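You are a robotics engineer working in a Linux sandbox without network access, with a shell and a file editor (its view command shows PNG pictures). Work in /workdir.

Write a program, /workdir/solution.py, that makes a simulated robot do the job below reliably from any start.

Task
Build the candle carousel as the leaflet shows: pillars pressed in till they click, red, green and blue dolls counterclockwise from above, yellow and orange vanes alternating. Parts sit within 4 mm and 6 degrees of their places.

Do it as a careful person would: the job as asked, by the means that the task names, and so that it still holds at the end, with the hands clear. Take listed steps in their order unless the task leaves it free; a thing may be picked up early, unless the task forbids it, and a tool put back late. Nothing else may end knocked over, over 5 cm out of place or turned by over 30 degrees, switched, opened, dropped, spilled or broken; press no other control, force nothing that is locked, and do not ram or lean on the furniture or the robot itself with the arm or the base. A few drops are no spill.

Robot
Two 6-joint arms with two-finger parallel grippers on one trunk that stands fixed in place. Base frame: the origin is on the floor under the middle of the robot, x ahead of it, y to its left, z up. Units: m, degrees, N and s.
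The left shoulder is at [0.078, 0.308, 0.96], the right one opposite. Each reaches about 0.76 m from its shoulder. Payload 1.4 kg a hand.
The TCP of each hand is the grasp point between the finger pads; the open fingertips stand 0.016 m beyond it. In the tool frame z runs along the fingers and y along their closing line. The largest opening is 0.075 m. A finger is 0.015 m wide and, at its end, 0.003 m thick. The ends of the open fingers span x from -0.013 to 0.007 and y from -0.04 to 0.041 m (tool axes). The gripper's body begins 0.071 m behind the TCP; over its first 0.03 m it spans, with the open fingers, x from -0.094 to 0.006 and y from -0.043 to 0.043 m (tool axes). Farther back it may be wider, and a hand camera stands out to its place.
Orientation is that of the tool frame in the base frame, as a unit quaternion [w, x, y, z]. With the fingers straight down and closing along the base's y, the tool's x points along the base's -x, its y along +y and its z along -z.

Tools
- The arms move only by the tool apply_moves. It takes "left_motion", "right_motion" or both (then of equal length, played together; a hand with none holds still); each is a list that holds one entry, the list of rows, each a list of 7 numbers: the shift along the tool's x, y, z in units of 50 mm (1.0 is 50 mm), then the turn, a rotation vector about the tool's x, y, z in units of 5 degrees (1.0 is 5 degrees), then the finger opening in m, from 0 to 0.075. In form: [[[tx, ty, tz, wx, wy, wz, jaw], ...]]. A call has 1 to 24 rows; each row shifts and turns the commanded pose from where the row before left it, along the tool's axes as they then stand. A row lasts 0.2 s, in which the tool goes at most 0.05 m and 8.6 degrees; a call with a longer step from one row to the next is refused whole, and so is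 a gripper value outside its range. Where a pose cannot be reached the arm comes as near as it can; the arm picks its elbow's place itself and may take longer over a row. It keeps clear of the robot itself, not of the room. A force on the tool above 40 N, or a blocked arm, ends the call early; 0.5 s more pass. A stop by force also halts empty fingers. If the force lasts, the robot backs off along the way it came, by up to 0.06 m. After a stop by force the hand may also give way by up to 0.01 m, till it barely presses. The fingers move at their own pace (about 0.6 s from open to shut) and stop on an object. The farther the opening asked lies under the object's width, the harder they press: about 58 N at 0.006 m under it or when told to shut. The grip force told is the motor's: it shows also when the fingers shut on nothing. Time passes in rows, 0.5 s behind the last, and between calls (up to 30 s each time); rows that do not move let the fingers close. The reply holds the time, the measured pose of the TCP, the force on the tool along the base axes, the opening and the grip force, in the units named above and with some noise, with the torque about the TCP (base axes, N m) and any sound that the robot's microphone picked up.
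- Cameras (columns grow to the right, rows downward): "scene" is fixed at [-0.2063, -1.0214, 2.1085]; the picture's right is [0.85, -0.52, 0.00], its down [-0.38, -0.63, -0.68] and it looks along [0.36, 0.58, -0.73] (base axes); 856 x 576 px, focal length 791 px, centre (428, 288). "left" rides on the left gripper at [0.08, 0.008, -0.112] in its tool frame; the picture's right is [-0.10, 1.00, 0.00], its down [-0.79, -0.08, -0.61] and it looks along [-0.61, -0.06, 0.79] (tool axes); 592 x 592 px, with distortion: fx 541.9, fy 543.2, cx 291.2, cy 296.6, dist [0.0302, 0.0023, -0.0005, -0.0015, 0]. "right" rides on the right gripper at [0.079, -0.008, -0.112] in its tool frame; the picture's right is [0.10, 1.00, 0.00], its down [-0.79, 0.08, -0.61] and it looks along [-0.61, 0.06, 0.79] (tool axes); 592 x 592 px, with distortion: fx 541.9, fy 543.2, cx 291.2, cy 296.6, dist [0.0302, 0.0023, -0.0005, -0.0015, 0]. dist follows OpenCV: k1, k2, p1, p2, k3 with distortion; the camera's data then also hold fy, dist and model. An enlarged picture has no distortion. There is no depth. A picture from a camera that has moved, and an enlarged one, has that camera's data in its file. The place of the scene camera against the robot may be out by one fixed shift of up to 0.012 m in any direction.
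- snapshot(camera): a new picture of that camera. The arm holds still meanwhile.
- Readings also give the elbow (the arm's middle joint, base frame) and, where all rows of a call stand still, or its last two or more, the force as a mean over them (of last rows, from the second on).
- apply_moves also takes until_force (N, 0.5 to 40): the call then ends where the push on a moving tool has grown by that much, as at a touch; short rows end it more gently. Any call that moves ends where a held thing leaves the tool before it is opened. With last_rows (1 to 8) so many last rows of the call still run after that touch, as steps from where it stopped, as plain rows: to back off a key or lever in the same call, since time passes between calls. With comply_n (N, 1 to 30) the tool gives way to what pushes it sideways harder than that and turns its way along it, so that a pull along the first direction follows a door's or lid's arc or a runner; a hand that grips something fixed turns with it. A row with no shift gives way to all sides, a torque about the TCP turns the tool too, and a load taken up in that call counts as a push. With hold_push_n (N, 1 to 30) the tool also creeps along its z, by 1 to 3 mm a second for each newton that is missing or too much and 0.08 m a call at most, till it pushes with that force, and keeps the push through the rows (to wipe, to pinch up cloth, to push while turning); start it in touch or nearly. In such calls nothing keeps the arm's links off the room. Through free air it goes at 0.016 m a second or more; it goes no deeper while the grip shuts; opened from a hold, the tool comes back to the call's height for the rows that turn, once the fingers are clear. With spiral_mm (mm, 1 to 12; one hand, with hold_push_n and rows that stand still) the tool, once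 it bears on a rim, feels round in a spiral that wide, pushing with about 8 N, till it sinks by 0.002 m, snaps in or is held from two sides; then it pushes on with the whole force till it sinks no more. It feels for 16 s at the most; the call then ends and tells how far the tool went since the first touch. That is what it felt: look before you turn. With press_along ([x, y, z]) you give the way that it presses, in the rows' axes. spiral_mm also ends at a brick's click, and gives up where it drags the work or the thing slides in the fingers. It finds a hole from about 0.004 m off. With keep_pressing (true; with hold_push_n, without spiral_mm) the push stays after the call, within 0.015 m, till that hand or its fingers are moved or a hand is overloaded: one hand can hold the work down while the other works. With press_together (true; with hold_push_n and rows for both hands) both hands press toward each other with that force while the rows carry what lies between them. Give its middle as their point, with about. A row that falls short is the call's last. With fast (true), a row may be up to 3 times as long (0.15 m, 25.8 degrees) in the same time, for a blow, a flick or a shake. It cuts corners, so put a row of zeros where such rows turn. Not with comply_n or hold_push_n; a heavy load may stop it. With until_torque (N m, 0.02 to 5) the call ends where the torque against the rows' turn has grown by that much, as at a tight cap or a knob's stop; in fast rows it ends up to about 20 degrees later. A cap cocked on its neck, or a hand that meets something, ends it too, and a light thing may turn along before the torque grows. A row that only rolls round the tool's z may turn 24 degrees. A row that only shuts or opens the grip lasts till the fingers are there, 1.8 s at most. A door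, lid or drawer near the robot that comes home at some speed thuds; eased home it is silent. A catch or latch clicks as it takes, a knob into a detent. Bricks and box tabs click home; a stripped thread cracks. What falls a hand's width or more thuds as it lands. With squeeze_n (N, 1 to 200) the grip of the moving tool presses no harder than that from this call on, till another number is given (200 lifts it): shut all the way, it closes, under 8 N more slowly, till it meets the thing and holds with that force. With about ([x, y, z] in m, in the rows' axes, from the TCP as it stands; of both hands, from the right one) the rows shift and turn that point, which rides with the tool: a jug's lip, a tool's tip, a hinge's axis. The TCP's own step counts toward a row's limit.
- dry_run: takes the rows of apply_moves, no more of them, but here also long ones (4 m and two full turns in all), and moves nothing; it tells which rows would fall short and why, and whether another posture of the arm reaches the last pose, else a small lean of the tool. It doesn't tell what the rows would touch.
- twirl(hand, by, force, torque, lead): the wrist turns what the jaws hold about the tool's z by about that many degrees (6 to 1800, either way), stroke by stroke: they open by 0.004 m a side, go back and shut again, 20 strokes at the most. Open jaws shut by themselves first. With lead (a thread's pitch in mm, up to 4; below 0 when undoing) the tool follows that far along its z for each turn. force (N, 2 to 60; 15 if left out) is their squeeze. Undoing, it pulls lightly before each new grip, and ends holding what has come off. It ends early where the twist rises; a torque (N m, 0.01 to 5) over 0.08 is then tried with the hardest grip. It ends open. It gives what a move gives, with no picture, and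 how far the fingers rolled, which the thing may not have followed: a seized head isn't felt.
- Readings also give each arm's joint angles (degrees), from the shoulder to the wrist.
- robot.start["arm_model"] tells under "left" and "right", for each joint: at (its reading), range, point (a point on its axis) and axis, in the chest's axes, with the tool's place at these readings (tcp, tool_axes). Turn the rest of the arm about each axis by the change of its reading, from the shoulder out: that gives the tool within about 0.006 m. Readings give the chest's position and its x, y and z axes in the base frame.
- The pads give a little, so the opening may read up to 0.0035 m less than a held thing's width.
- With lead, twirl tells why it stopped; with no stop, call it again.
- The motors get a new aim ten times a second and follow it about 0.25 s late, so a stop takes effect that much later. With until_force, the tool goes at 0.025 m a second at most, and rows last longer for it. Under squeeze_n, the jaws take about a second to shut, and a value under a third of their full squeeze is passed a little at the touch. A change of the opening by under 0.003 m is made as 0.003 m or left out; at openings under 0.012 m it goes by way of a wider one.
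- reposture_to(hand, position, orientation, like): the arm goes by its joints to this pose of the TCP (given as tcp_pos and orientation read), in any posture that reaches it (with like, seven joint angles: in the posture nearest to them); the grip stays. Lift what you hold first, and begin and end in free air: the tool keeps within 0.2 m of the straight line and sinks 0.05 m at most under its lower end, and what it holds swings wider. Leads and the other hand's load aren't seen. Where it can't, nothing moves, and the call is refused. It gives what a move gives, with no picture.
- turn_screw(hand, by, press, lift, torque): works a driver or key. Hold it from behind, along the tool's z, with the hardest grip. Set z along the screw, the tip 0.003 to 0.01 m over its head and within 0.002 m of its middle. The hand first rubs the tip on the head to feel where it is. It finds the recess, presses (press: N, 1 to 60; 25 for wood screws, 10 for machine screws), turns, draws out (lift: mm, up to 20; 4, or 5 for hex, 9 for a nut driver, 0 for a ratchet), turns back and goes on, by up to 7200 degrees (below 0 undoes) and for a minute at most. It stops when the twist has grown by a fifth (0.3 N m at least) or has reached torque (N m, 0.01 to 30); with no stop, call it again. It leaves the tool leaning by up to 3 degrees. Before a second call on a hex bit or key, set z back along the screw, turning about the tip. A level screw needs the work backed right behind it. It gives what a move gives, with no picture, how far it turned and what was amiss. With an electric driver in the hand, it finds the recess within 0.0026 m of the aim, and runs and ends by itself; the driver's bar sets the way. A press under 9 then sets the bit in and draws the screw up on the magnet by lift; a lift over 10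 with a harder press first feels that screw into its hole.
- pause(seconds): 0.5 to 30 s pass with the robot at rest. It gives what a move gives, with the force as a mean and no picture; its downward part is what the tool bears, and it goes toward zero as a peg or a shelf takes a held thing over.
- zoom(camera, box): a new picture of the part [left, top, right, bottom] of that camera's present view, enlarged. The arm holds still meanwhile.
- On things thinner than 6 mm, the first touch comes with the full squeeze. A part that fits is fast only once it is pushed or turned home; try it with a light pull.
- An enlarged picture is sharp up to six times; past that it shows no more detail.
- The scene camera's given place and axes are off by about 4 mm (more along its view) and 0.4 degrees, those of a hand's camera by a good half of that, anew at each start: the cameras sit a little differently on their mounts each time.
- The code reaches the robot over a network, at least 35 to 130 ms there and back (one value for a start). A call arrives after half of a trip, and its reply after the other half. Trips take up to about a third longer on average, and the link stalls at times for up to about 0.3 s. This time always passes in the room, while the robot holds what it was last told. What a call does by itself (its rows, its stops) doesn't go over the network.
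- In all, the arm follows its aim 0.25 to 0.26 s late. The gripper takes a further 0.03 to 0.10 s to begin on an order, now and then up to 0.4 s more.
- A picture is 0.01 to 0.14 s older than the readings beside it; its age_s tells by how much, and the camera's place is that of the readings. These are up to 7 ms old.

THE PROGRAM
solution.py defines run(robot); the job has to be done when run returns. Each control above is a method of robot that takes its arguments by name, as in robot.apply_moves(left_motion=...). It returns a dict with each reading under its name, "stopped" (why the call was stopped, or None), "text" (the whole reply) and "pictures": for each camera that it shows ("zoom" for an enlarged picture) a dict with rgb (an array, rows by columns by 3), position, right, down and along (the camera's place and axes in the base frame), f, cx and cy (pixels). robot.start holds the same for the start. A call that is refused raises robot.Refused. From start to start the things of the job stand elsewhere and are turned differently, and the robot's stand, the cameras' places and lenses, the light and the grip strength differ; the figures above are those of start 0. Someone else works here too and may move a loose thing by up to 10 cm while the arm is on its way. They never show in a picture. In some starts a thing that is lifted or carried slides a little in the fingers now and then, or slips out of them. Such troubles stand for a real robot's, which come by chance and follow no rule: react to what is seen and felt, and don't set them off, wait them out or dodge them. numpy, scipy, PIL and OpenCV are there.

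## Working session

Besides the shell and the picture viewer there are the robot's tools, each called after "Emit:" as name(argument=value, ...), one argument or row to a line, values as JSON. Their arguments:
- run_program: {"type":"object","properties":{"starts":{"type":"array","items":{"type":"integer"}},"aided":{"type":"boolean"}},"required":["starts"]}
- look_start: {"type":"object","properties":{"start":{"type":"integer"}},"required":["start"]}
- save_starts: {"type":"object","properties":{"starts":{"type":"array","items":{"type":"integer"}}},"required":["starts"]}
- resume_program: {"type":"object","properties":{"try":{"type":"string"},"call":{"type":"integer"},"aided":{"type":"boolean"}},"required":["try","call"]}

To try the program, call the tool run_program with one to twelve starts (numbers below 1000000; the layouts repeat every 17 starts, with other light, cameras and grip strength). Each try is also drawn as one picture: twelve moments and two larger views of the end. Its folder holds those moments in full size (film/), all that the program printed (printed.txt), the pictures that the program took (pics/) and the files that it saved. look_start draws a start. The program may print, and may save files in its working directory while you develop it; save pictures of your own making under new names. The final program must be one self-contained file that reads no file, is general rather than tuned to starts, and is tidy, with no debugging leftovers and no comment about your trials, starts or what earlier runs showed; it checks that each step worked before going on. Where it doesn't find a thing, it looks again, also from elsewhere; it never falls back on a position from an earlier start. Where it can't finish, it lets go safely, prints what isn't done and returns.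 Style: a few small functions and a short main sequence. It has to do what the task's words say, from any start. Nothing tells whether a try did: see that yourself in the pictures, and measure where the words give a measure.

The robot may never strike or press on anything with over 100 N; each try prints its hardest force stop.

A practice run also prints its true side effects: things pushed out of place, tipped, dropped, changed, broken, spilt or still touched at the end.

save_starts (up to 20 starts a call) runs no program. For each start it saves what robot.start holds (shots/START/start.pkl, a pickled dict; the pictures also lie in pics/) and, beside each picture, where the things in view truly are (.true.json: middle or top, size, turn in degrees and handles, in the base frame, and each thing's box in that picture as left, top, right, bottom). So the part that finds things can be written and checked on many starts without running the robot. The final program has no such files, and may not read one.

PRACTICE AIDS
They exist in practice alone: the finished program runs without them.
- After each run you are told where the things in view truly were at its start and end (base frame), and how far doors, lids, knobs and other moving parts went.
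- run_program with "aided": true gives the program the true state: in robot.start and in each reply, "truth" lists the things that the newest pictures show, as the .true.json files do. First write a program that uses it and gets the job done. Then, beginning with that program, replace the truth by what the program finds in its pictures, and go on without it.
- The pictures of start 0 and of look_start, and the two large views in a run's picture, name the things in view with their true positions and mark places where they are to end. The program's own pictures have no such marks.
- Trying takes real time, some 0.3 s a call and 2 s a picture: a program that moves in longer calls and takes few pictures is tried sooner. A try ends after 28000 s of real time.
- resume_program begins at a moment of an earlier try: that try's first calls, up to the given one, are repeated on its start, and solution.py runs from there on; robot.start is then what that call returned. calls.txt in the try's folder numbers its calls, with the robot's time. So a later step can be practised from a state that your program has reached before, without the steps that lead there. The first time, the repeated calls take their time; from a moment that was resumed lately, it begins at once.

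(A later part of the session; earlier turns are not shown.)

```bash
cd /workdir; ls; ls dev | head -100; wc -l src/*.py; cat dev/build.py; cat dev/sol_steps.py
```

```text
dev
pics
runs
shots
solution.py
src
start0
__pycache__
aim.py
base0.py
biases.pkl
biasview.py
brief.py
build.py
ck.txt
core.py
dry.py
e1.py
e2.py
ed1.py
ed2.py
ed3.py
ed4.py
ed5.py
ed6.py
ed7.py
ed8.py
ed9.py
f1.py
g1.py
g2.py
g3.py
g4.py
g5.py
g6.py
g7.py
harness.py
jd.py
kin.py
m1.py
meas.py
ov.py
ovz.py
plan0.py
plan1.py
plan2.py
plan3.py
plan4.py
plan5.py
plan6.py
plan7.py
plan8.py
reachstat.py
rp.py
sh4.sh
shadow.py
slides.py
sol_steps.py
src_018
src_019
src_020
src_022
src_023
src_024
src_025
src_026pre
src_027
src_028
sub.py
surv.py
surv2.py
surv3.py
surv4.py
t1.py
t10.py
t11.py
t12.py
t13.py
t14.py
t15.py
t16.py
t17.py
t18.py
t19.py
t2.py
t20.py
t21.py
t22.py
t23.py
t24.py
t25.py
t26.py
t27.py
t28.py
t29.py
t3.py
t30.py
t31.py
t32.py
t33.py
t4.py
t5.py
t6.py
t60.py
t61.py
t62.py
t63.py
  141 src/a_geom.py
   61 src/b_shapes.py
  335 src/c_world.py
  369 src/d_arm.py
  152 src/e_kit.py
  123 src/f_plan.py
  361 src/g_hand.py
  179 src/h_main.py
 1721 total
import glob
open('/workdir/dev/core.py','w').write(''.join(open(f).read() for f in sorted(glob.glob('/workdir/src/[a-z]_*.py'))).rstrip()+'\n')
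import sys,os
sys.path.insert(0,'/workdir/dev')
import harness,core
from core import *
from harness import log,trace
for n in 'travel reach grab pick let_go steer line_up wriggle press_home put_in leave drag put_back stroke recover survey'.split(): trace(n)
harness.S.cap=2300
def do(k,x):
    t=core.persist(k,*x)
    if t: raise Failed(t)
def steps(k):
    return [lambda x=x:do(k,x[1:]) for x in core.STEPS+[('',core.clear_hands)]]
def run(robot):
    harness.run(robot,steps)
```

```bash
cd /workdir; cat src/a_geom.py src/b_shapes.py
```

```text
"""Builds the candle carousel in the leaflet's order.

The parts are known by their shapes. Their outlines are fitted to the camera pictures, and one
Kalman filter keeps the parts' poses together with the errors of the arms and cameras. Each part
is picked up, lined up over its seat by sight, eased in, and checked after letting go.
Shapes are written in millimetres; all else is in metres and radians unless a name says otherwise.
"""
from itertools import accumulate

import cv2
import numpy as np
from scipy.linalg import block_diag
from scipy.spatial import ConvexHull, cKDTree
from scipy.spatial.transform import Rotation

MM, DEG = 1e-3, np.pi / 180
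TABLE = 0.74
WORK_AREA = (0.28, 0.8), (-0.65, 0.65)
WORK_SPOT = np.array([0.475, 0.02, TABLE])  # where both hands reach into the carousel
UP = np.array([0.0, 0.0, 1.0])


# ---------------------------------------------------------------- poses

def rotvec(matrix):
    return Rotation.from_matrix(matrix.reshape(-1, 3, 3)).as_rotvec().reshape(matrix.shape[:-1])


def pose(shift=(0, 0, 0), turn=(0, 0, 0)):
    """The 4 x 4 pose with this translation and rotation vector."""
    out = np.eye(4)
    out[:3, :3], out[:3, 3] = cv2.Rodrigues(np.array(turn, float))[0], shift
    return out


def spot(x, y, z, yaw=0.0):
    """An upright pose, from millimetres and degrees."""
    return pose(np.array([x, y, z]) * MM, UP * yaw * DEG)


def inv(frame):
    return np.linalg.inv(frame)


def carry(frame, points):
    return points @ frame[:3, :3].T + frame[:3, 3]


def yaw_of(frame):
    return np.arctan2(frame[1, 0], frame[0, 0])


def lean_of(frame):
    return np.arccos(np.clip(frame[..., 2, 2], -1, 1))


def wrap(angle, period=2 * np.pi):
    return (angle + period / 2) % period - period / 2


def unit(vectors):
    return vectors / (np.linalg.norm(vectors, axis=-1, keepdims=True) + 1e-12)


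# ---------------------------------------------------------------- shapes

def ring(radius, z, x=0.0, y=0.0):
    angle = np.linspace(0, 2 * np.pi, 4 * int(2 + 2.5 * radius ** 0.5), endpoint=False)
    return np.c_[x + radius * np.cos(angle), y + radius * np.sin(angle), np.full(len(angle), z)]


def lathe(*profile):
    """Corners of a convex turned solid, from (radius, height) pairs."""
    widest = max(radius for radius, _ in profile)
    return np.vstack([ring(widest, z) * [radius / widest, radius / widest, 1] for radius, z in profile])


def box(xs, ys, zs):
    return np.array([[x, y, z] for x in xs for y in ys for z in zs], float)


def turned(points, degrees):
    return carry(spot(0, 0, 0, degrees), np.array(points, float))


def depth_outside(planes, points):
    """How far points lie outside a convex solid (below 0: inside); a little short near its corners."""
    return (points @ planes[:, :3].T + planes[:, 3]).max(-1)


class Shape:
    """Convex solids and level loops drawn on them, each with a colour; kept as short edge pieces.

    A loop is a "hole" (the colour lies round it), a "disc" (the colour fills it) or a "floor" (a
    sunken disc, of which only the far side shows).
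    """

    def __init__(self, solids, loops=()):
        hulls = [ConvexHull(np.array(corners, float) * MM) for corners, _ in solids]
        self.hulls = [(hull.points, np.unique(hull.equations.round(7), axis=0)) for hull in hulls]
        pieces = []
        for hull, (_, colour) in zip(hulls, solids):
            face, k = np.nonzero(hull.neighbors > np.arange(len(hull.neighbors))[:, None])
            normals = hull.equations[face, :3], hull.equations[hull.neighbors[face, k], :3]
            ends = hull.points[hull.simplices[face, (k + 1) % 3]], hull.points[hull.simplices[face, (k + 2) % 3]]
            bent = (normals[0] * normals[1]).sum(1) < 0.99999
            piece = self.cut(*(part[bent] for part in ends + normals), colour, False)
            for (corners, planes), (_, other) in zip(self.hulls, solids):
                if corners is not hull.points:
                    outside = depth_outside(planes, piece[0]) > (0.1 if other == colour else -0.1) * MM
                    piece = [column[outside] for column in piece]
            pieces.append(piece)
        for loop, colour, kind in loops:
            loop = np.array(loop, float) * MM
            inward = unit(loop.mean(0) - (loop + np.roll(loop, 1, 0)) / 2)
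            facing = inward if kind == "floor" else 0 * inward + UP
            pieces.append(self.cut(loop, np.roll(loop, 1, 0), facing, inward if kind == "hole" else -inward, colour, True))
        (self.points, self.steps, self.first, self.second,
         self.colour, self.drawn) = (np.concatenate(column) for column in zip(*pieces))
        self.sharp = ((self.first * self.second).sum(1) < 0.6) & ~self.drawn
        skin = np.vstack([self.points] + [self.scatter(hull) for hull in hulls])
        self.skin = skin[np.unique((skin / (3 * MM)).round(), axis=0, return_index=True)[1]]

    @staticmethod
    def cut(start, end, first, second, colour, drawn):
        counts = np.ceil(np.linalg.norm(end - start, axis=1) / (1.5 * MM)).astype(int)
        edge = np.repeat(np.arange(len(counts)), counts)
        steps = ((end - start) / counts[:, None])[edge]
        along = np.concatenate([np.arange(count) + 0.5 for count in counts])[:, None]
        return (start[edge] + along * steps, steps, first[edge], second[edge],
                np.full(len(edge), layer(colour)), np.full(len(edge), drawn))

    @staticmethod
    def scatter(hull):
        """Points strewn over the faces of a solid."""
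        random, faces = np.random.default_rng(0), hull.points[hull.simplices]
        areas = np.linalg.norm(np.cross(faces[:, 1] - faces[:, 0], faces[:, 2] - faces[:, 0]), axis=1)
        faces = faces[random.choice(len(faces), int(hull.area / (6 * MM) ** 2), p=areas / areas.sum())]
        return (faces * random.dirichlet([1, 1, 1], len(faces))[..., None]).sum(1)


# Hue, hue tolerance (degrees) and least saturation. "any" fits all colours; "dull" too, but its edges count little.
COLOURS = {"red": (355, 13, 0.35), "green": (140, 30, 0.3), "blue": (222, 16, 0.42), "yellow": (52, 12, 0.3),
           "orange": (22, 12, 0.35), "vane": (38, 28, 0.38), "wood": (35, 22, 0.12),
           "white": None, "any": None, "dull": None}
layer = list(COLOURS).index

PILLAR_SPAN, LIGHT_SPAN, DOLL_SPAN, SLOT_SPAN = 74.0, 90.0, 34.0, 26.0
BASE_TOP, DISC_TOP, PILLAR_TOP, SHAFT_TOP, HUB_TOP, HOLDER_TOP, RACK_TOP = 20, 13.5, 116.3, 144, 16.4, 20.2, 23.1


def doll_shape(colour):
    return Shape([(lathe((12.2, 0), (13, 0.8), (13, 11.5), (10.55, 33.5), (5.1, 39.5)), colour),
                  (lathe((5.1, 39.5), (9.15, 43.6), (10.6, 52.5)), "wood"),
                  (lathe((10.5, 52.5), (10.4, 53.3), (6.2, 60), (0.8, 66)), colour)])


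def vane_shape(colour):
    pitch = 30 * DEG
    blade = [(x, w * np.cos(pitch) + t * np.sin(pitch), 11.8 + w * np.sin(pitch) - t * np.cos(pitch))
             for x, half in ((7.7, 4.8), (34.9, 16.2), (77.4, 21), (87.4, 12)) for w in (-half, half) for t in (-1.1, 1.1)]
    return Shape([(box((-8.4, 8.4), (-6.45, 6.45), (0, 17.5)), colour), (blade, colour),
                  (box((-5.9, 5.9), (-3.9, 3.9), (-15, 0)), "dull")])


def finger_shape(side):
    cuts = [box((6.1, -4.6), (0, 2.9), [16]), box((6, -16.7), (0.2, 5.1), [4]), box((6, -30), (1.1, 7.8), [-10.5]),
            box((5.7, -66.2), (3.7, 24.6), [-50]), box((5.7, -92), (3.7, 25), (-60, -70))]
    return Shape([(np.vstack(pair) * [1, side, 1], "any") for pair in zip(cuts, cuts[1:])])


BASE = Shape([(lathe((117.9, 1.2), (117.9, BASE_TOP)), "wood")],
             [(ring(r, BASE_TOP, x), "wood", "hole") for r, x in ((4.05, 0), (5, -PILLAR_SPAN), (5, PILLAR_SPAN))]
             + [(turned(ring(19.7, z, LIGHT_SPAN), a), "wood", kind) for a in range(45, 360, 90)
                for z, kind in ((BASE_TOP, "hole"), (BASE_TOP - 5, "floor"))])
TURNTABLE = Shape([(lathe((55.05, 2.5), (55.05, DISC_TOP)), "white"), (lathe((4.7, DISC_TOP), (4.7, SHAFT_TOP)), "wood"),
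                   (lathe((3.2, SHAFT_TOP), (3.2, 158.4), (2.2, 159.4)), "wood"),
                   (lathe((2.3, -14), (3.6, -12.5), (3.6, 2.5)), "wood")],
                  [(turned(ring(13.4, DISC_TOP, DOLL_SPAN), a), "white", "hole") for a in (0, 120, 240)])
PILLAR = Shape([(lathe((3, -13), (4.5, -11.5), (4.5, 0)), "wood"), (lathe((3.75, PILLAR_TOP), (3.75, 130), (2, 132)), "wood")]
               + [(lathe(*profile), "red") for profile in (
                   [(9.2, 0), (9.2, 16.3), (6.75, 19.9)], [(6.75, 19.9), (9.3, 24.9), (7.8, 27.3)],
                   [(7.8, 27.3), (9.15, 60.5), (7.5, 97.3)], [(7.5, 97.3), (9.2, 99.3), (6.85, 104.1)],
                   [(6.85, 104.1), (9.2, 108.6), (9.2, PILLAR_TOP)])])
LIGHT = Shape([(lathe((19, 0), (19, 15.8)), "dull")], [(ring(18.75, 15.8), "white", "disc"), (ring(17, 14.1), "white", "floor")])
BRIDGE = Shape([(np.vstack([ring(13.05, z, x) for x in (-76.9, 76.9) for z in (0, 14.9)]), "green")],
               [(ring(r, 14.9, x), "green", "hole") for r, x in ((5.5, 0), (4.35, -PILLAR_SPAN), (4.35, PILLAR_SPAN))])
HUB = Shape([(lathe((38.83, 0), (38.83, HUB_TOP)), "wood"), (lathe((8.85, HUB_TOP), (8.85, 35.8), (6.05, 40.5), (2, 43)), "red")],
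            [(turned([(SLOT_SPAN + x, y, HUB_TOP) for x, y in ((-6.3, -4.3), (6.3, -4.3), (6.3, 4.3), (-6.3, 4.3))], a),
              "wood", "hole") for a in range(0, 360, 60)])
HOLDER = Shape([(box((-60, 180), (-30, 30), (0, HOLDER_TOP)), "any")])
RACK = Shape([(box((-23.3, 23.3), (-150, 150), (0, RACK_TOP)), "any")])
PALM = Shape([(np.vstack([box((-93, 4), (-43, 43), (-82, -66)), ring(33, -135, -44.5)[::2]]), "any")])
WRIST = Shape([(box((-128, -8), (-34, 34), (-205, -132)), "any")])


def camera_shape(mount):
    """The hand camera's case and its stalk."""
    case = carry(mount, box((-11, 11), (-11, 11), (-22, -1)) * MM) / MM
    return Shape([(case, "any"), (np.vstack([box((-5, 5), (-5, 5), (-5, 5)) + end for end in (case.mean(0), (0, 0, -118))]), "any")])
```

```bash
cd /workdir; cat src/c_world.py src/d_arm.py
```

```text
# ---------------------------------------------------------------- what is known, and how well

class Node:
    """A frame that hangs on another one, with six error terms in the filter."""

    def __init__(self, world, parent=None, local=np.eye(4), spread=np.zeros(6)):
        self.world, self.terms = world, slice(6 * len(world.nodes), 6 * len(world.nodes) + 6)
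        world.nodes.append(self)
        world.cov = np.pad(world.cov, (0, 6))
        self.hang(parent, local, spread)

    def hang(self, parent, local, spread):
        """Starts anew at this pose on the parent, forgetting what was known."""
        self.parent, self.local = parent, local
        self.world.cov[self.terms], self.world.cov[:, self.terms] = 0, 0
        self.loosen(spread)

    def loosen(self, spread):
        self.world.cov[self.terms, self.terms] += np.diag(np.square(spread))

    def correct(self, step):
        self.local = self.local @ pose(step[:3], step[3:])

    @property
    def frame(self):
        return self.local if self.parent is None else self.parent.frame @ self.local

    @property
    def place(self):
        return self.frame[:3, 3]

    def twists(self, about):
        """How each error term of the filter shifts and turns this frame, seen at a point."""
        out = np.zeros((6, len(self.world.cov))) if self.parent is None else self.parent.twists(about)
        frame = self.frame
        axes = frame[:3, :3]
        out[:3, self.terms] = np.c_[axes, np.cross(axes.T, about - frame[:3, 3]).T]
        out[3:, self.terms] = np.c_[np.zeros((3, 3)), axes]
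        return out

    def hangs_on(self, node):
        return self is node or (self.parent is not None and self.parent.hangs_on(node))


def spread(across, height=0.0, lean=0.0, yaw=0.0):
    """Six standard deviations, from millimetres and degrees."""
    return np.array([across * MM, across * MM, height * MM, lean * DEG, lean * DEG, yaw * DEG])


class Thing(Node):
    """A node with a shape. It counts in pictures and plans once it has been found. Its drift is how far it may lie
    from its rest in a seat or rack; with no rest, how far it may shift from one picture to the next."""

    def __init__(self, world, name, shape, parent=None, local=np.eye(4), drift=np.zeros(6)):
        super().__init__(world)
        self.name, self.shape = name, shape
        self.lay = self.fell = None  # how it lay before it was taken or missed; the frame from which it may have fallen
        self.settle(parent, local, drift)
        self.found = self.built_in = False
        self.tried = []  # tool poses from which it was to be taken before
        self.spun = 0  # degrees either way by which it may have turned unseen
        world.things.append(self)

    def settle(self, parent, local, drift):
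        """From now on it lies at this pose: on a thing, in a hand or, with no parent, on the table."""
        self.hang(parent, local, drift)
        self.drift, self.rest = drift, local if isinstance(parent, Thing) else None

    def shake(self, share):
        """Makes ready for a new picture. Of a thing at rest, only how it is turned is remembered."""
        drift = self.drift * share
        if self.rest is not None:
            play = slice(self.terms.start, self.terms.stop - 1)
            self.world.cov[play], self.world.cov[:, play], drift[:5] = 0, 0, self.drift[:5]
            self.local = self.rest @ pose(turn=UP * yaw_of(inv(self.rest) @ self.local))
        self.loosen(drift)

    def lose(self):
        """From now on this thing, with all that it carries, has to be looked for."""
        if isinstance(self.parent, Thing):
            self.lay = self.parent, self.local, self.drift
        if self.parent or self.fell is not None:
            self.fell = self.frame
        self.settle(None, pose([*self.place[:2], TABLE], UP * yaw_of(self.frame)), spread(1, yaw=0.5))
        for member in self.family():
            member.found = False

    def family(self):
        return [thing for thing in self.world.things if thing.hangs_on(self)]

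    def root(self):
        """The thing on the table or in a hand that carries this one."""
        return self.parent.root() if isinstance(self.parent, Thing) else self


class World:
    def __init__(self):
        self.nodes, self.things, self.cov = [], [], np.zeros((0, 0))

    def correct(self, step):
        for node in self.nodes:
            if step[node.terms].any():
                node.correct(step[node.terms])

    def narrow(self, terms, error):
        """Takes it as known that these sums of error terms are 0, give or take so much."""
        shared = terms @ self.cov
        self.cov -= shared.T @ np.linalg.solve(shared @ terms.T + error ** 2 * np.eye(len(terms)), shared)

    def save(self):
        return self.cov.copy(), [node.local for node in self.nodes]

    def restore(self, saved):
        self.cov = saved[0].copy()
        for node, local in zip(self.nodes, saved[1]):
            node.local = local


# ---------------------------------------------------------------- seeing

SHADE = np.array([-0.04, 0, -0.066])  # round this point of the hand, things are too dark to show their colour


class View:
    """One picture, and the fitting of shapes to it."""

    def __init__(self, picture, camera):
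        self.camera, self.world = camera, camera.world
        self.focal, self.centre = picture["f"], np.array([picture["cx"], picture["cy"]])
        rgb = np.ascontiguousarray(picture["rgb"], np.uint8)
        self.size = np.array(rgb.shape[1::-1])
        if "dist" in picture:
            lens, ideal = (np.array([[self.focal, 0, self.centre[0]], [0, fy, self.centre[1]], [0, 0, 1]])
                           for fy in (picture.get("fy", self.focal), self.focal))
            maps = cv2.initUndistortRectifyMap(lens, np.array(picture["dist"], float), None, ideal,
                                               rgb.shape[1::-1], cv2.CV_32FC1)
            rgb = cv2.remap(rgb, *maps, cv2.INTER_CUBIC, borderMode=cv2.BORDER_REPLICATE)
        even = rgb * camera.gains
        even += np.clip((rgb - np.float32(235)) / 15, 0, 1) * (even.max(2, keepdims=True) - even)  # a full channel may be brighter
        self.rgb = cv2.GaussianBlur(np.minimum(even, 1), (0, 0), 0.8)
        self.lab = cv2.cvtColor(self.rgb, cv2.COLOR_RGB2Lab) * np.float32([0.7, 1, 1])
        hue, saturation, value = cv2.split(cv2.cvtColor(self.rgb, cv2.COLOR_RGB2HSV))
        likeness = [np.exp(-0.5 * (wrap(hue - mean, 360) / width) ** 4) * np.clip((saturation - least) / 0.15 + 0.5, 0, 1)
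                    for mean, width, least in filter(None, COLOURS.values())]
        likeness += [np.clip((0.22 - saturation) / 0.1, 0, 1) * np.clip(value / 0.2 - 2, 0, 1)] + [np.ones_like(hue)] * 2
        self.likeness, self.blurred = np.dstack([np.uint8(255 * share) for share in likeness]), {}

    def project(self, points, frame=None):
        seen = carry(inv(self.camera.frame) if frame is None else frame, points)
        return self.centre + self.focal * seen[..., :2] / np.maximum(seen[..., 2:], 0.01)

    def hidden(self, points, pixels, things, owner=None):
        """Which of these points lie behind one of the things."""
        out, eye = np.zeros(len(points), bool), self.camera.frame
        for thing in things if len(points) else []:
            frame = thing.frame
            to_eye, to_thing = inv(eye) @ frame, inv(frame)
            margin = -0.2 * MM if thing is owner else 0.6 * MM
            for corners, planes in thing.shape.hulls:
                outline = self.project(corners, to_eye)
                near = np.flatnonzero(~out & (pixels > outline.min(0) - 4).all(1) & (pixels < outline.max(0) + 4).all(1))
                if len(near):
                    start = planes[:, :3] @ carry(to_thing, eye[:3, 3]) + planes[:, 3] - margin
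                    slope = carry(to_thing, points[near]) @ planes[:, :3].T + planes[:, 3] - margin - start
                    cross = -start / np.where(slope == 0, 1e-12, slope)
                    enter, leave = np.where(slope < 0, cross, 0).max(1), np.where(slope >= 0, cross, 1).min(1)
                    out[near] = (enter < leave) & ((leave < 1) | (thing is not owner))
        return out

    def outline(self, thing):
        """Visible edge points of a thing: their places, outward normals in the picture, colours and weights."""
        shape, frame = thing.shape, thing.frame
        to_eye = inv(self.camera.frame) @ frame
        sight = inv(to_eye)[:3, 3] - shape.points
        first, second = (sight * shape.first).sum(1) > 0, (sight * shape.second).sum(1) > 0
        border = np.where(shape.drawn, first, first != second)
        keep = np.flatnonzero(border | (shape.sharp & first & second))
        pixels = self.project(shape.points[keep], to_eye)
        tangents = self.project(shape.points[keep] + shape.steps[keep], to_eye) - pixels
        inside = ((pixels > 5) & (pixels < self.size - 6)).all(1) & (carry(to_eye, shape.points[keep])[:, 2] > 0.03)
        spaced = np.diff(np.cumsum(np.linalg.norm(tangents, axis=1) * inside) // 3, prepend=0) > 0
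        keep, pixels, tangents = keep[spaced], pixels[spaced], tangents[spaced]
        outward = shape.second[keep] + shape.first[keep] * ~shape.drawn[keep, None]
        normals = unit(tangents[:, ::-1] * [1, -1])
        normals *= np.sign((normals * (self.project(shape.points[keep] + outward * MM, to_eye) - pixels)).sum(1))[:, None]
        points = carry(frame, shape.points[keep])
        shown = ~self.hidden(points, pixels, [other for other in self.world.things if other.found or other is thing], thing)
        keep = keep[shown]
        weights = np.where(border[keep], 1, 0.4) * np.where(shape.colour[keep] == layer("dull"), 0.3, 1)
        shades = [carry(other.frame, SHADE) for other in self.world.things if other.name == "palm"]
        shaded = np.linalg.norm(points[shown][:, None] - shades, axis=2).min(1) < 0.075
        return points[shown], normals[shown], np.where(shaded, layer("any"), shape.colour[keep]), weights

    def tint(self, thing):
        """How much more yellow than orange a thing looks."""
        points, normals, _, _ = self.outline(thing)
        x, y = (self.project(points) - 2 * normals + 0.5).astype(int).T
        return np.sum(self.likeness[y, x, layer("yellow")] / 255 - self.likeness[y, x, layer("orange")] / 255)

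    def shows(self, things):
        """The mean share of these things of one family that lies in the picture and is not behind anything else."""
        others, shares = [other for other in self.world.things if other.found and other.root() is not things[0].root()], []
        for points in (carry(thing.frame, thing.shape.skin[::7]) for thing in things):
            pixels = self.project(points)
            shares.append((((pixels > 0) & (pixels < self.size)).all(1) & ~self.hidden(points, pixels, others)).mean())
        return np.mean(shares)

    def leverage(self, points, normals, about):
        """How far a twist about a point moves these edge points along their normals, in pixels."""
        eye = self.camera.frame
        seen = carry(inv(eye), points)
        push = np.c_[normals, -(normals * seen[:, :2]).sum(1) / seen[:, 2]] * self.focal / seen[:, 2:] @ eye[:3, :3].T
        return np.c_[push, np.cross(points - about, push)]

    def contrast(self, pixels, normals, colours, reach):
        """From 0 to 1: how much each place looks like an edge with the right colour inside it."""
        if reach not in self.blurred:
            self.blurred[reach] = [cv2.GaussianBlur(image, (0, 0), reach / 2.5).reshape(self.size.prod(), -1)
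                                   for image in (self.lab, self.likeness)]
        lab, likeness = self.blurred[reach]
        inner, outer = (np.clip(pixels + side * reach * normals + 0.5, 0, self.size - 1).astype(int) @ [1, self.size[0]]
                        for side in (-1, 1))
        step = lab.take(inner, 0) - lab.take(outer, 0)
        step = np.einsum("...i,...i", step, step)
        return step / (step + 60) * (0.1 + 0.9 / 255 * likeness[inner, colours])

    def search(self, edges, about, cov):
        """The twist, within this covariance, that lays the edges best on the picture: coarse to fine."""
        random = np.random.default_rng(0)
        pick = random.permutation(len(edges[0]))[:110]
        points, normals, colours, weights = (column[pick] for column in edges)
        values, vectors = np.linalg.eigh(cov)
        root = vectors * np.sqrt(np.maximum(values, 0))
        _, sigma, turn = np.linalg.svd(self.leverage(points, normals, about) @ root / len(points) ** 0.5, False)
        root, sigma = root @ turn.T, sigma + 1e-9
        size = np.linalg.norm(self.project(points).std(0))
        reach = 1.5
        while np.maximum(1, 5 * sigma / reach).prod() > 1000 and reach < size / 5:
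            reach *= 2
        tries = random.uniform(-2.8, 2.8, (int(np.clip(3 * np.maximum(1, 5 * sigma / reach).prod(), 200, 40000)), 6))
        tries[0] = 0
        eye = inv(self.camera.frame)
        while True:
            tries *= sigma > reach / 6
            scores = -0.003 * (tries ** 2).sum(1)
            for k in range(0, len(tries), 2000):
                twists = tries[k:k + 2000] @ root.T
                moved = (points - about) @ Rotation.from_rotvec(-twists[:, 3:]).as_matrix() + (about + twists[:, None, :3])
                scores[k:k + 2000] += self.contrast(self.project(moved, eye), normals, colours, reach) @ weights / weights.sum()
            best = tries[np.argsort(-scores)[:40]]
            if reach <= 1.5 and (len(tries) == 800 or sigma[0] < 2):
                return root @ best[0]
            tries = np.vstack([best, np.repeat(best, 19, 0) + random.normal(size=(760, 6)) * np.minimum(0.4 * reach / sigma, 0.8)])
            reach = max(1.5, reach / 2)

    def snap(self, pixels, normals, colours, reach):
        """The offset along each normal to the nearest good edge in the picture, and that edge's strength."""
        offsets = np.arange(-reach - 1.5, reach + 1.6, 0.5)
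        lines = pixels[:, None] + offsets[:, None] * normals[:, None]
        profile = sum(cv2.remap(self.lab, np.float32(lines + k * normals[:, None, ::-1] * [1, -1]), None, cv2.INTER_LINEAR,
                                borderMode=cv2.BORDER_REPLICATE) for k in (-1.5, 0, 1.5)) / 3
        slope = np.linalg.norm(profile[:, 4:] - profile[:, :-4], axis=2)
        left, middle, right = slope[:, :-2], slope[:, 1:-1], slope[:, 2:]
        peaks = np.where((middle >= left) & (middle > right), middle, 0)
        inner = np.clip(lines[:, 3:-3] - 2 * normals[:, None] + 0.5, 0, self.size - 1).astype(int)
        peaks *= 0.3 + 0.7 / 255 * self.likeness[inner[..., 1], inner[..., 0], colours[:, None]]
        at = np.arange(len(pixels)), (np.sqrt(peaks) * np.exp(-(offsets[3:-3] / reach) ** 2)).argmax(1)
        fine = 0.25 * (right - left)[at] / np.maximum((2 * middle - left - right)[at], 1e-6)
        return offsets[3:-3][at[1]] + np.clip(fine, -0.5, 0.5), peaks[at]
< truncated lines 270-439 >
...orld, robot, side):
        super().__init__(world, None, np.zeros(6), SLACK)
        self.bias = Offsets(world, None, np.zeros(6), np.full(6, 2.5 * DEG))
        self.robot, self.side, self.chain = robot, side, Chain(robot.start, side)
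        self.q, self.jaw, self.clicked = self.chain.at, OPEN, False
        self.held = self.source = None  # the part in the hand; the tool's pose as it was taken
        self.friction, self.sign = Friction(), 1 if side == "left" else -1
        self.fingers = [Thing(world, "finger", finger_shape(side), self) for side in (-1, 1)]
        self.read(robot.start)
        self.aim, self.commanded = self.q, self.chain.forward(self.q)[0]
        world.narrow(self.twists(self.place)[:3], 4 * MM)  # the fingertips lie near their reading, however they are turned
        picture = self.lens = robot.start["pictures"][side]
        self.mount = inv(self.commanded) @ self.camera_pose(picture)
        self.camera = Node(world, self, self.mount, spread(2, 2.5, 0.2, 0.2))
        grey = picture["rgb"][-80:].mean((0, 1))  # the gripper's body fills the picture's lower edge
        self.camera.gains = np.float32(grey.min() / grey / 255)
        self.parts = self.fingers + [Thing(world, "palm", PALM, self),
                                     Thing(world, "camera", camera_shape(self.mount), self.camera, inv(self.mount))]
        for part in self.parts:
            part.found = True

    @property
    def true(self):
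        return self.q + self.bias.local + self.local

    @property
    def frame(self):
        return self.chain.forward(self.true)[0]

    def twists(self, about):
        frame, jacobian = self.chain.forward(self.true)
        jacobian[:3] += np.cross(jacobian[3:].T, about - frame[:3, 3]).T
        out = np.zeros((6, len(self.world.cov)))
        out[:, self.terms] = out[:, self.bias.terms] = jacobian
        return out

    @staticmethod
    def camera_pose(picture):
        return pose(picture["position"], rotvec(np.c_[picture["right"], picture["down"], picture["along"]]))

    def shake(self, keep):
        """Forgets all but these shares of what is known about the slack."""
        self.local = self.local * keep
        self.world.cov[self.terms] *= keep[:, None]
        self.world.cov[:, self.terms] *= keep
        self.loosen(SLACK * np.sqrt(1 - keep ** 2))

    def moved_to(self, q):
        """Takes new joint readings; the slack is the less known the farther the joints went."""
        travel, self.q = np.abs(q - self.q), q
        self.shake(np.exp(-travel / (4 * DEG) - travel.max() / (30 * DEG)))
        self.bias.loosen(np.full(6, 0.04 * DEG * np.sqrt(travel.max())))
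        self.friction.forget(1 + travel.max() / (5 * DEG), 0.1 * np.sqrt(travel.max()))

    def read(self, reply):
        q = np.radians(reply[self.side + "_joint angles"])[JOINTS]
        frame, jacobian = self.chain.forward(q)
        miss = reply[self.side + "_tcp_pos"] - frame[:3, 3]
        self.moved_to(q + jacobian[:3].T @ np.linalg.solve(jacobian[:3] @ jacobian[:3].T + 0.01 * np.eye(3), miss))
        self.reply, self.gap = reply, reply[self.side + "_finger_gap"]
        self.clicked = self.clicked or any(sound in reply.get("text", "") for sound in ("click", "snap"))
        for finger, side in zip(self.fingers, (-1, 1)):
            finger.local = pose([0, side * self.gap / 2, 0])

    def view(self, point=None):
        """A new picture; with a point, an enlarged one of what lies within 8 cm of it."""
        if point is None:
            return View(self.robot.snapshot(camera=self.side)["pictures"][self.side], self.camera)
        x, y, depth = carry(inv(self.camera.frame), point)
        scale, size = self.lens["f"] / depth, len(self.lens["rgb"])
        half = int(np.clip(0.08 * scale, 50, size / 2))
        x, y = np.clip([self.lens["cx"] + scale * x, self.lens["cy"] + scale * y], half, size - half).astype(int).tolist()
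        return View(self.robot.zoom(camera=self.side, box=[x - half, y - half, x + half, y + half])["pictures"]["zoom"], self.camera)

    def send(self, aims, jaw=None, **options):
        """Gives the motors these joint aims, one a row, and then a new opening. Tells whether all ran without a stop."""
        rows, last, before = [], self.commanded, self.aim
        for aim in np.clip(aims, self.chain.limits[0] + 0.5 * DEG, self.chain.limits[1] - 0.5 * DEG):
            whole = inv(last) @ self.chain.forward(aim)[0]
            count = int(1 + max(np.linalg.norm(whole[:3, 3]) / 0.044, np.linalg.norm(rotvec(whole[:3, :3])) / (7.5 * DEG)))
            for q in np.linspace(before, aim, count + 1)[1:]:
                frame = self.chain.forward(q)[0]
                step, last = inv(last) @ frame, frame
                rows.append((q, frame, [*(step[:3, 3] / 0.05).tolist(), *(rotvec(step[:3, :3]) / (5 * DEG)).tolist(), self.jaw]))
            before = aim
        if jaw is not None:
            self.jaw = float(jaw)
            rows.append((before, last, [0] * 6 + [self.jaw]))
        for k in range(0, len(rows), 24):
            reply = self.robot.apply_moves(**{self.side + "_motion": [[row for _, _, row in rows[k:k + 24]]]}, **options)
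            self.aim, self.commanded, _ = rows[k:k + 24][-1]
            self.read(reply)
            if reply["stopped"] or "out of reach" in reply["text"]:
                self.start_afresh(not reply["stopped"])
                return False
        return True

    def start_afresh(self, tell=True):
        """Makes the measured pose the commanded one. After a stop the robot has done so itself."""
        self.aim, self.commanded = self.q, self.chain.forward(self.q)[0]
        if tell:
            position, orientation, like = (list(self.reply[self.side + key]) for key in ("_tcp_pos", "_orientation", "_joint angles"))
            self.read(self.robot.reposture_to(hand=self.side, position=position, orientation=orientation, like=like))

    def bear(self, force, q):
        """The extra aim with which the joints press straight down with this force."""
        return -force * self.chain.forward(q)[1][..., 2, :] / STIFFNESS

    def follow(self, postures, force=None):
        """Goes through these true postures, one a row, pressing down with a force. With none, it learns the friction."""
        start, lead = self.q, self.friction.lead
        qs = np.r_[[start], np.array(postures) - (self.true - start)]
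        ways = np.array(list(accumulate(np.diff(qs, axis=0), lambda way, step: np.where(np.abs(step) > 0.02 * DEG, np.sign(step), way),
                                        initial=np.zeros(6))))[1:]
        rows = np.minimum(np.arange(len(ways) + (3 if force else 2)), len(ways) - 1)
        rising = np.minimum(np.arange(1, len(rows) + 1) / 3, 1)[:, None]
        aims = (qs[1:] + lead(ways))[rows] + rising * self.bear(force or 0, qs[1:][rows])
        if not self.send([start + lead(0.7 * ways[0]), *aims]):
            return False
        ways = ways[-1]
        slid = (((qs[-1] - qs[-5:]) * ways).max(0) > 0.4 * DEG) | ((qs[-1] - self.q) * ways > 0.1 * DEG)
        log('      J', ((self.q - qs[-1]) / DEG * 100).round().astype(int), (ways * slid).astype(int), force, side=self.side, data=(self.q, self.aim, ways * slid, force, qs))
        if force is None and np.abs(self.q - qs[-1]).max() > 5 * DEG:
            self.start_afresh()
            return False
        if force is None:
            self.friction.learn(ways * slid, self.aim - self.q)
        return True

    def posture(self, frames, spare=SPARE):
        """True joint angles for true tool poses, and whether each can be reached with some room to spare."""
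        q, reached = self.chain.inverse(frames)
        read = q - self.bias.local
        return q, reached & (self.chain.within(read, spare) == read).all(-1)

    def glide(self, *frames, step=0.005, force=None):
        """Goes straight through tool poses that lie close together."""
        postures, place = [self.true], self.place
        for frame in frames:
            goal, reached = self.chain.inverse(frame, postures[-1])
            if not reached:
                raise Failed("a pose is out of reach")
            length = max(np.linalg.norm(frame[:3, 3] - place), np.abs(goal - postures[-1]).max() * 0.1, 1e-6)
            postures += list(np.linspace(postures[-1], goal, int(np.ceil(length / step)) + 1)[1:])
            place = frame[:3, 3]
        return self.follow(postures[1:], force)

    def nudge(self, turns):
        """Turns joints by less than they would slip from rest: they swing back and come anew, always from one side."""
        back = np.minimum(turns - SWING, 0) * (turns != 0)
        self.follow([self.true + back + (turns - back) * share for share in (0, 0, 0.35, 0.7, 1)])

    def set_jaw(self, opening, **options):
        """Eases off any push, and then moves the fingers."""
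        self.send([self.q + self.friction.lead()] * 3, opening, **options)


# ---------------------------------------------------------------- keeping clear

def obstacles(arm, but=()):
    """Points on all other things, each where it was last known to be."""
    return np.vstack([carry(thing.frame, thing.shape.skin) for thing in arm.world.things
                      if not thing.hangs_on(arm) and thing not in but])


def hand_shapes(arm, opening=None):
    """The shapes that ride on the tool, each with its pose there."""
    shapes = [(thing.shape, inv(arm.frame) @ thing.frame) for thing in arm.world.things
              if thing.hangs_on(arm) and thing not in arm.fingers]
    return shapes + [(finger.shape, finger.local if opening is None else pose([0, side * opening / 2, 0]))
                     for finger, side in zip(arm.fingers, (-1, 1))]


def clearance(arm, postures, points, shapes, far=0.05, floor=TABLE):
    """For each posture, the least distance of the hand, its load and the wrist from these points and the table."""
    out = np.full(len(postures), far)
    for group, qs in ((shapes, postures), ([(WRIST, np.eye(4))], postures * [1, 1, 1, 1, 1, 0])):
        hulls = [(carry(local, corners), planes @ inv(local)) for shape, local in group for corners, planes in shape.hulls]
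        every = np.vstack([corners for corners, _ in hulls])
        bounds = [(corners.min(0), corners.max(0)) for corners, _ in hulls]
        for k, frame in enumerate(arm.chain.forward(qs)[0]):
            placed = carry(frame, every)
            out[k] = min(out[k], placed[:, 2].min() - floor)
            near = carry(inv(frame), inside(points, placed.min(0) - out[k], placed.max(0) + out[k]))
            for (low, high), (_, planes) in zip(bounds, hulls):
                close = inside(near, low - max(out[k], 0), high + max(out[k], 0))
                if len(close):
                    out[k] = min(out[k], np.maximum(depth_outside(planes, close), np.maximum(low - close, close - high).max(1)).min())
    return out


def inside(points, low, high):
    for axis in (2, 1, 0):
        points = points[(points[:, axis] > low[axis]) & (points[:, axis] < high[axis])]
    return points


def leg(arm, start, end, points, shapes, least):
    """The rows of a straight move of the joints, the shorter the less room there is; None if it is blocked."""
    ends = arm.chain.forward(np.array([start, end]))[0][:, :3, 3]
    length = max(np.linalg.norm(ends[1] - ends[0]), 0.25 * np.abs(end - start).max(), 1e-4)
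    done, rows = 0.0, []
    while done < 1:
        posture = start + done * (end - start)
        room = clearance(arm, posture[None], points, shapes)[0]
        if room < least(posture):
            return None
        done = min(1.0, done + np.clip(0.7 * room, 0.004, 0.035) / length)
        rows.append(start + done * (end - start))
    return rows


def route(arm, start, goal, points, shapes):
    """Rows from one posture to another that keep clear of the points: out, across and in. None if there are none."""
    ends, random = arm.chain.forward(np.array([start, goal]))[0], np.random.default_rng()
    room = np.minimum(clearance(arm, np.array([start, goal]), points, shapes), 0.008) - 1.5 * MM

    def least(posture):
        away = np.linalg.norm(ends[:, :3, 3] - arm.chain.forward(posture)[0][:3, 3], axis=1)
        return min(0.015, (room + 0.12 * np.maximum(away - 0.06, 0)).min())

    def branches(ways, attempt):
        """More ways out: first up from the end; then on from where the known ones lead, by the shoulder or at random."""
        stems = ways[-16:] if attempt == 1 else [ways[k] for k in random.integers(len(ways), size=16)]
        vias = np.array([stem[-1] for stem in stems])
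        frames = arm.chain.forward(vias)[0]
        if attempt == 0:
            back = unit(frames[0, :3, 0] * [1, 1, 0])
            frames[:, :3, 3] += [(UP + out * back) * up * random.uniform(0.9, 1.1)
                                 for up in (0.04, 0.09, 0.15, 0.22) for out in (-0.3, 0, 0.4, 0.8)]
        else:
            frames[:, :3, 3] += random.normal(0.03 * UP, 0.04, (len(stems), 3))
            frames = frames @ [pose(turn=random.normal(0, 10 * DEG, 3)) for _ in stems]
        vias = vias - SHOULDER * 14 * DEG if attempt == 1 else arm.chain.inverse(frames)[0]
        vias = arm.chain.within(vias - arm.bias.local) + arm.bias.local
        legs = [leg(arm, stem[-1], via, points, shapes, least) for stem, via in zip(stems, vias)]
        return [stem + rows for stem, rows in zip(stems, legs) if rows]

    outs, ins, tried, best = [[start]], [[goal]], set(), None
    for attempt in range(12):
        outs, ins = outs + branches(outs, attempt), ins + branches(ins, attempt)
        pairs = sorted((len(first + last) + np.abs(first[-1] - last[-1]).max() * 0.25 / 0.035, a, b)
                       for a, first in enumerate(outs) for b, last in enumerate(ins) if (a, b) not in tried)
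        for length, a, b in pairs[:170]:
            tried.add((a, b))
            middle = not (best and length >= 0.85 * len(best)) and leg(arm, outs[a][-1], ins[b][-1], points, shapes, least)
            if middle:
                rows = outs[a][1:] + middle + ins[b][-2::-1]
                best = min(best or rows, rows, key=len)
        if best:
            return best


def travel(arm, frame, jaw=None):
    """Takes the tool to a pose along a free way; the fingers take a new opening once they are there."""
    goal, reached = arm.chain.inverse(frame)
    points, shapes, guard = obstacles(arm), hand_shapes(arm, None if arm.held else arm.jaw), carry(arm.other.frame, GUARD)
    if clearance(arm, np.array([arm.true, goal]), guard, shapes, floor=0).min() > 0.015:
        points = np.vstack([points, guard])
    rows = reached and route(arm, arm.true, goal, points, shapes)
    if not rows:
        raise Failed("no free way for the %s arm" % arm.side)
    if not arm.follow(rows[:-1] + [(rows[-1] + ([arm.true] + rows)[-2]) / 2, rows[-1]]):
        raise Failed("the %s arm was stopped on its way" % arm.side)
    if jaw not in (None, arm.jaw):
        arm.set_jaw(jaw)
```

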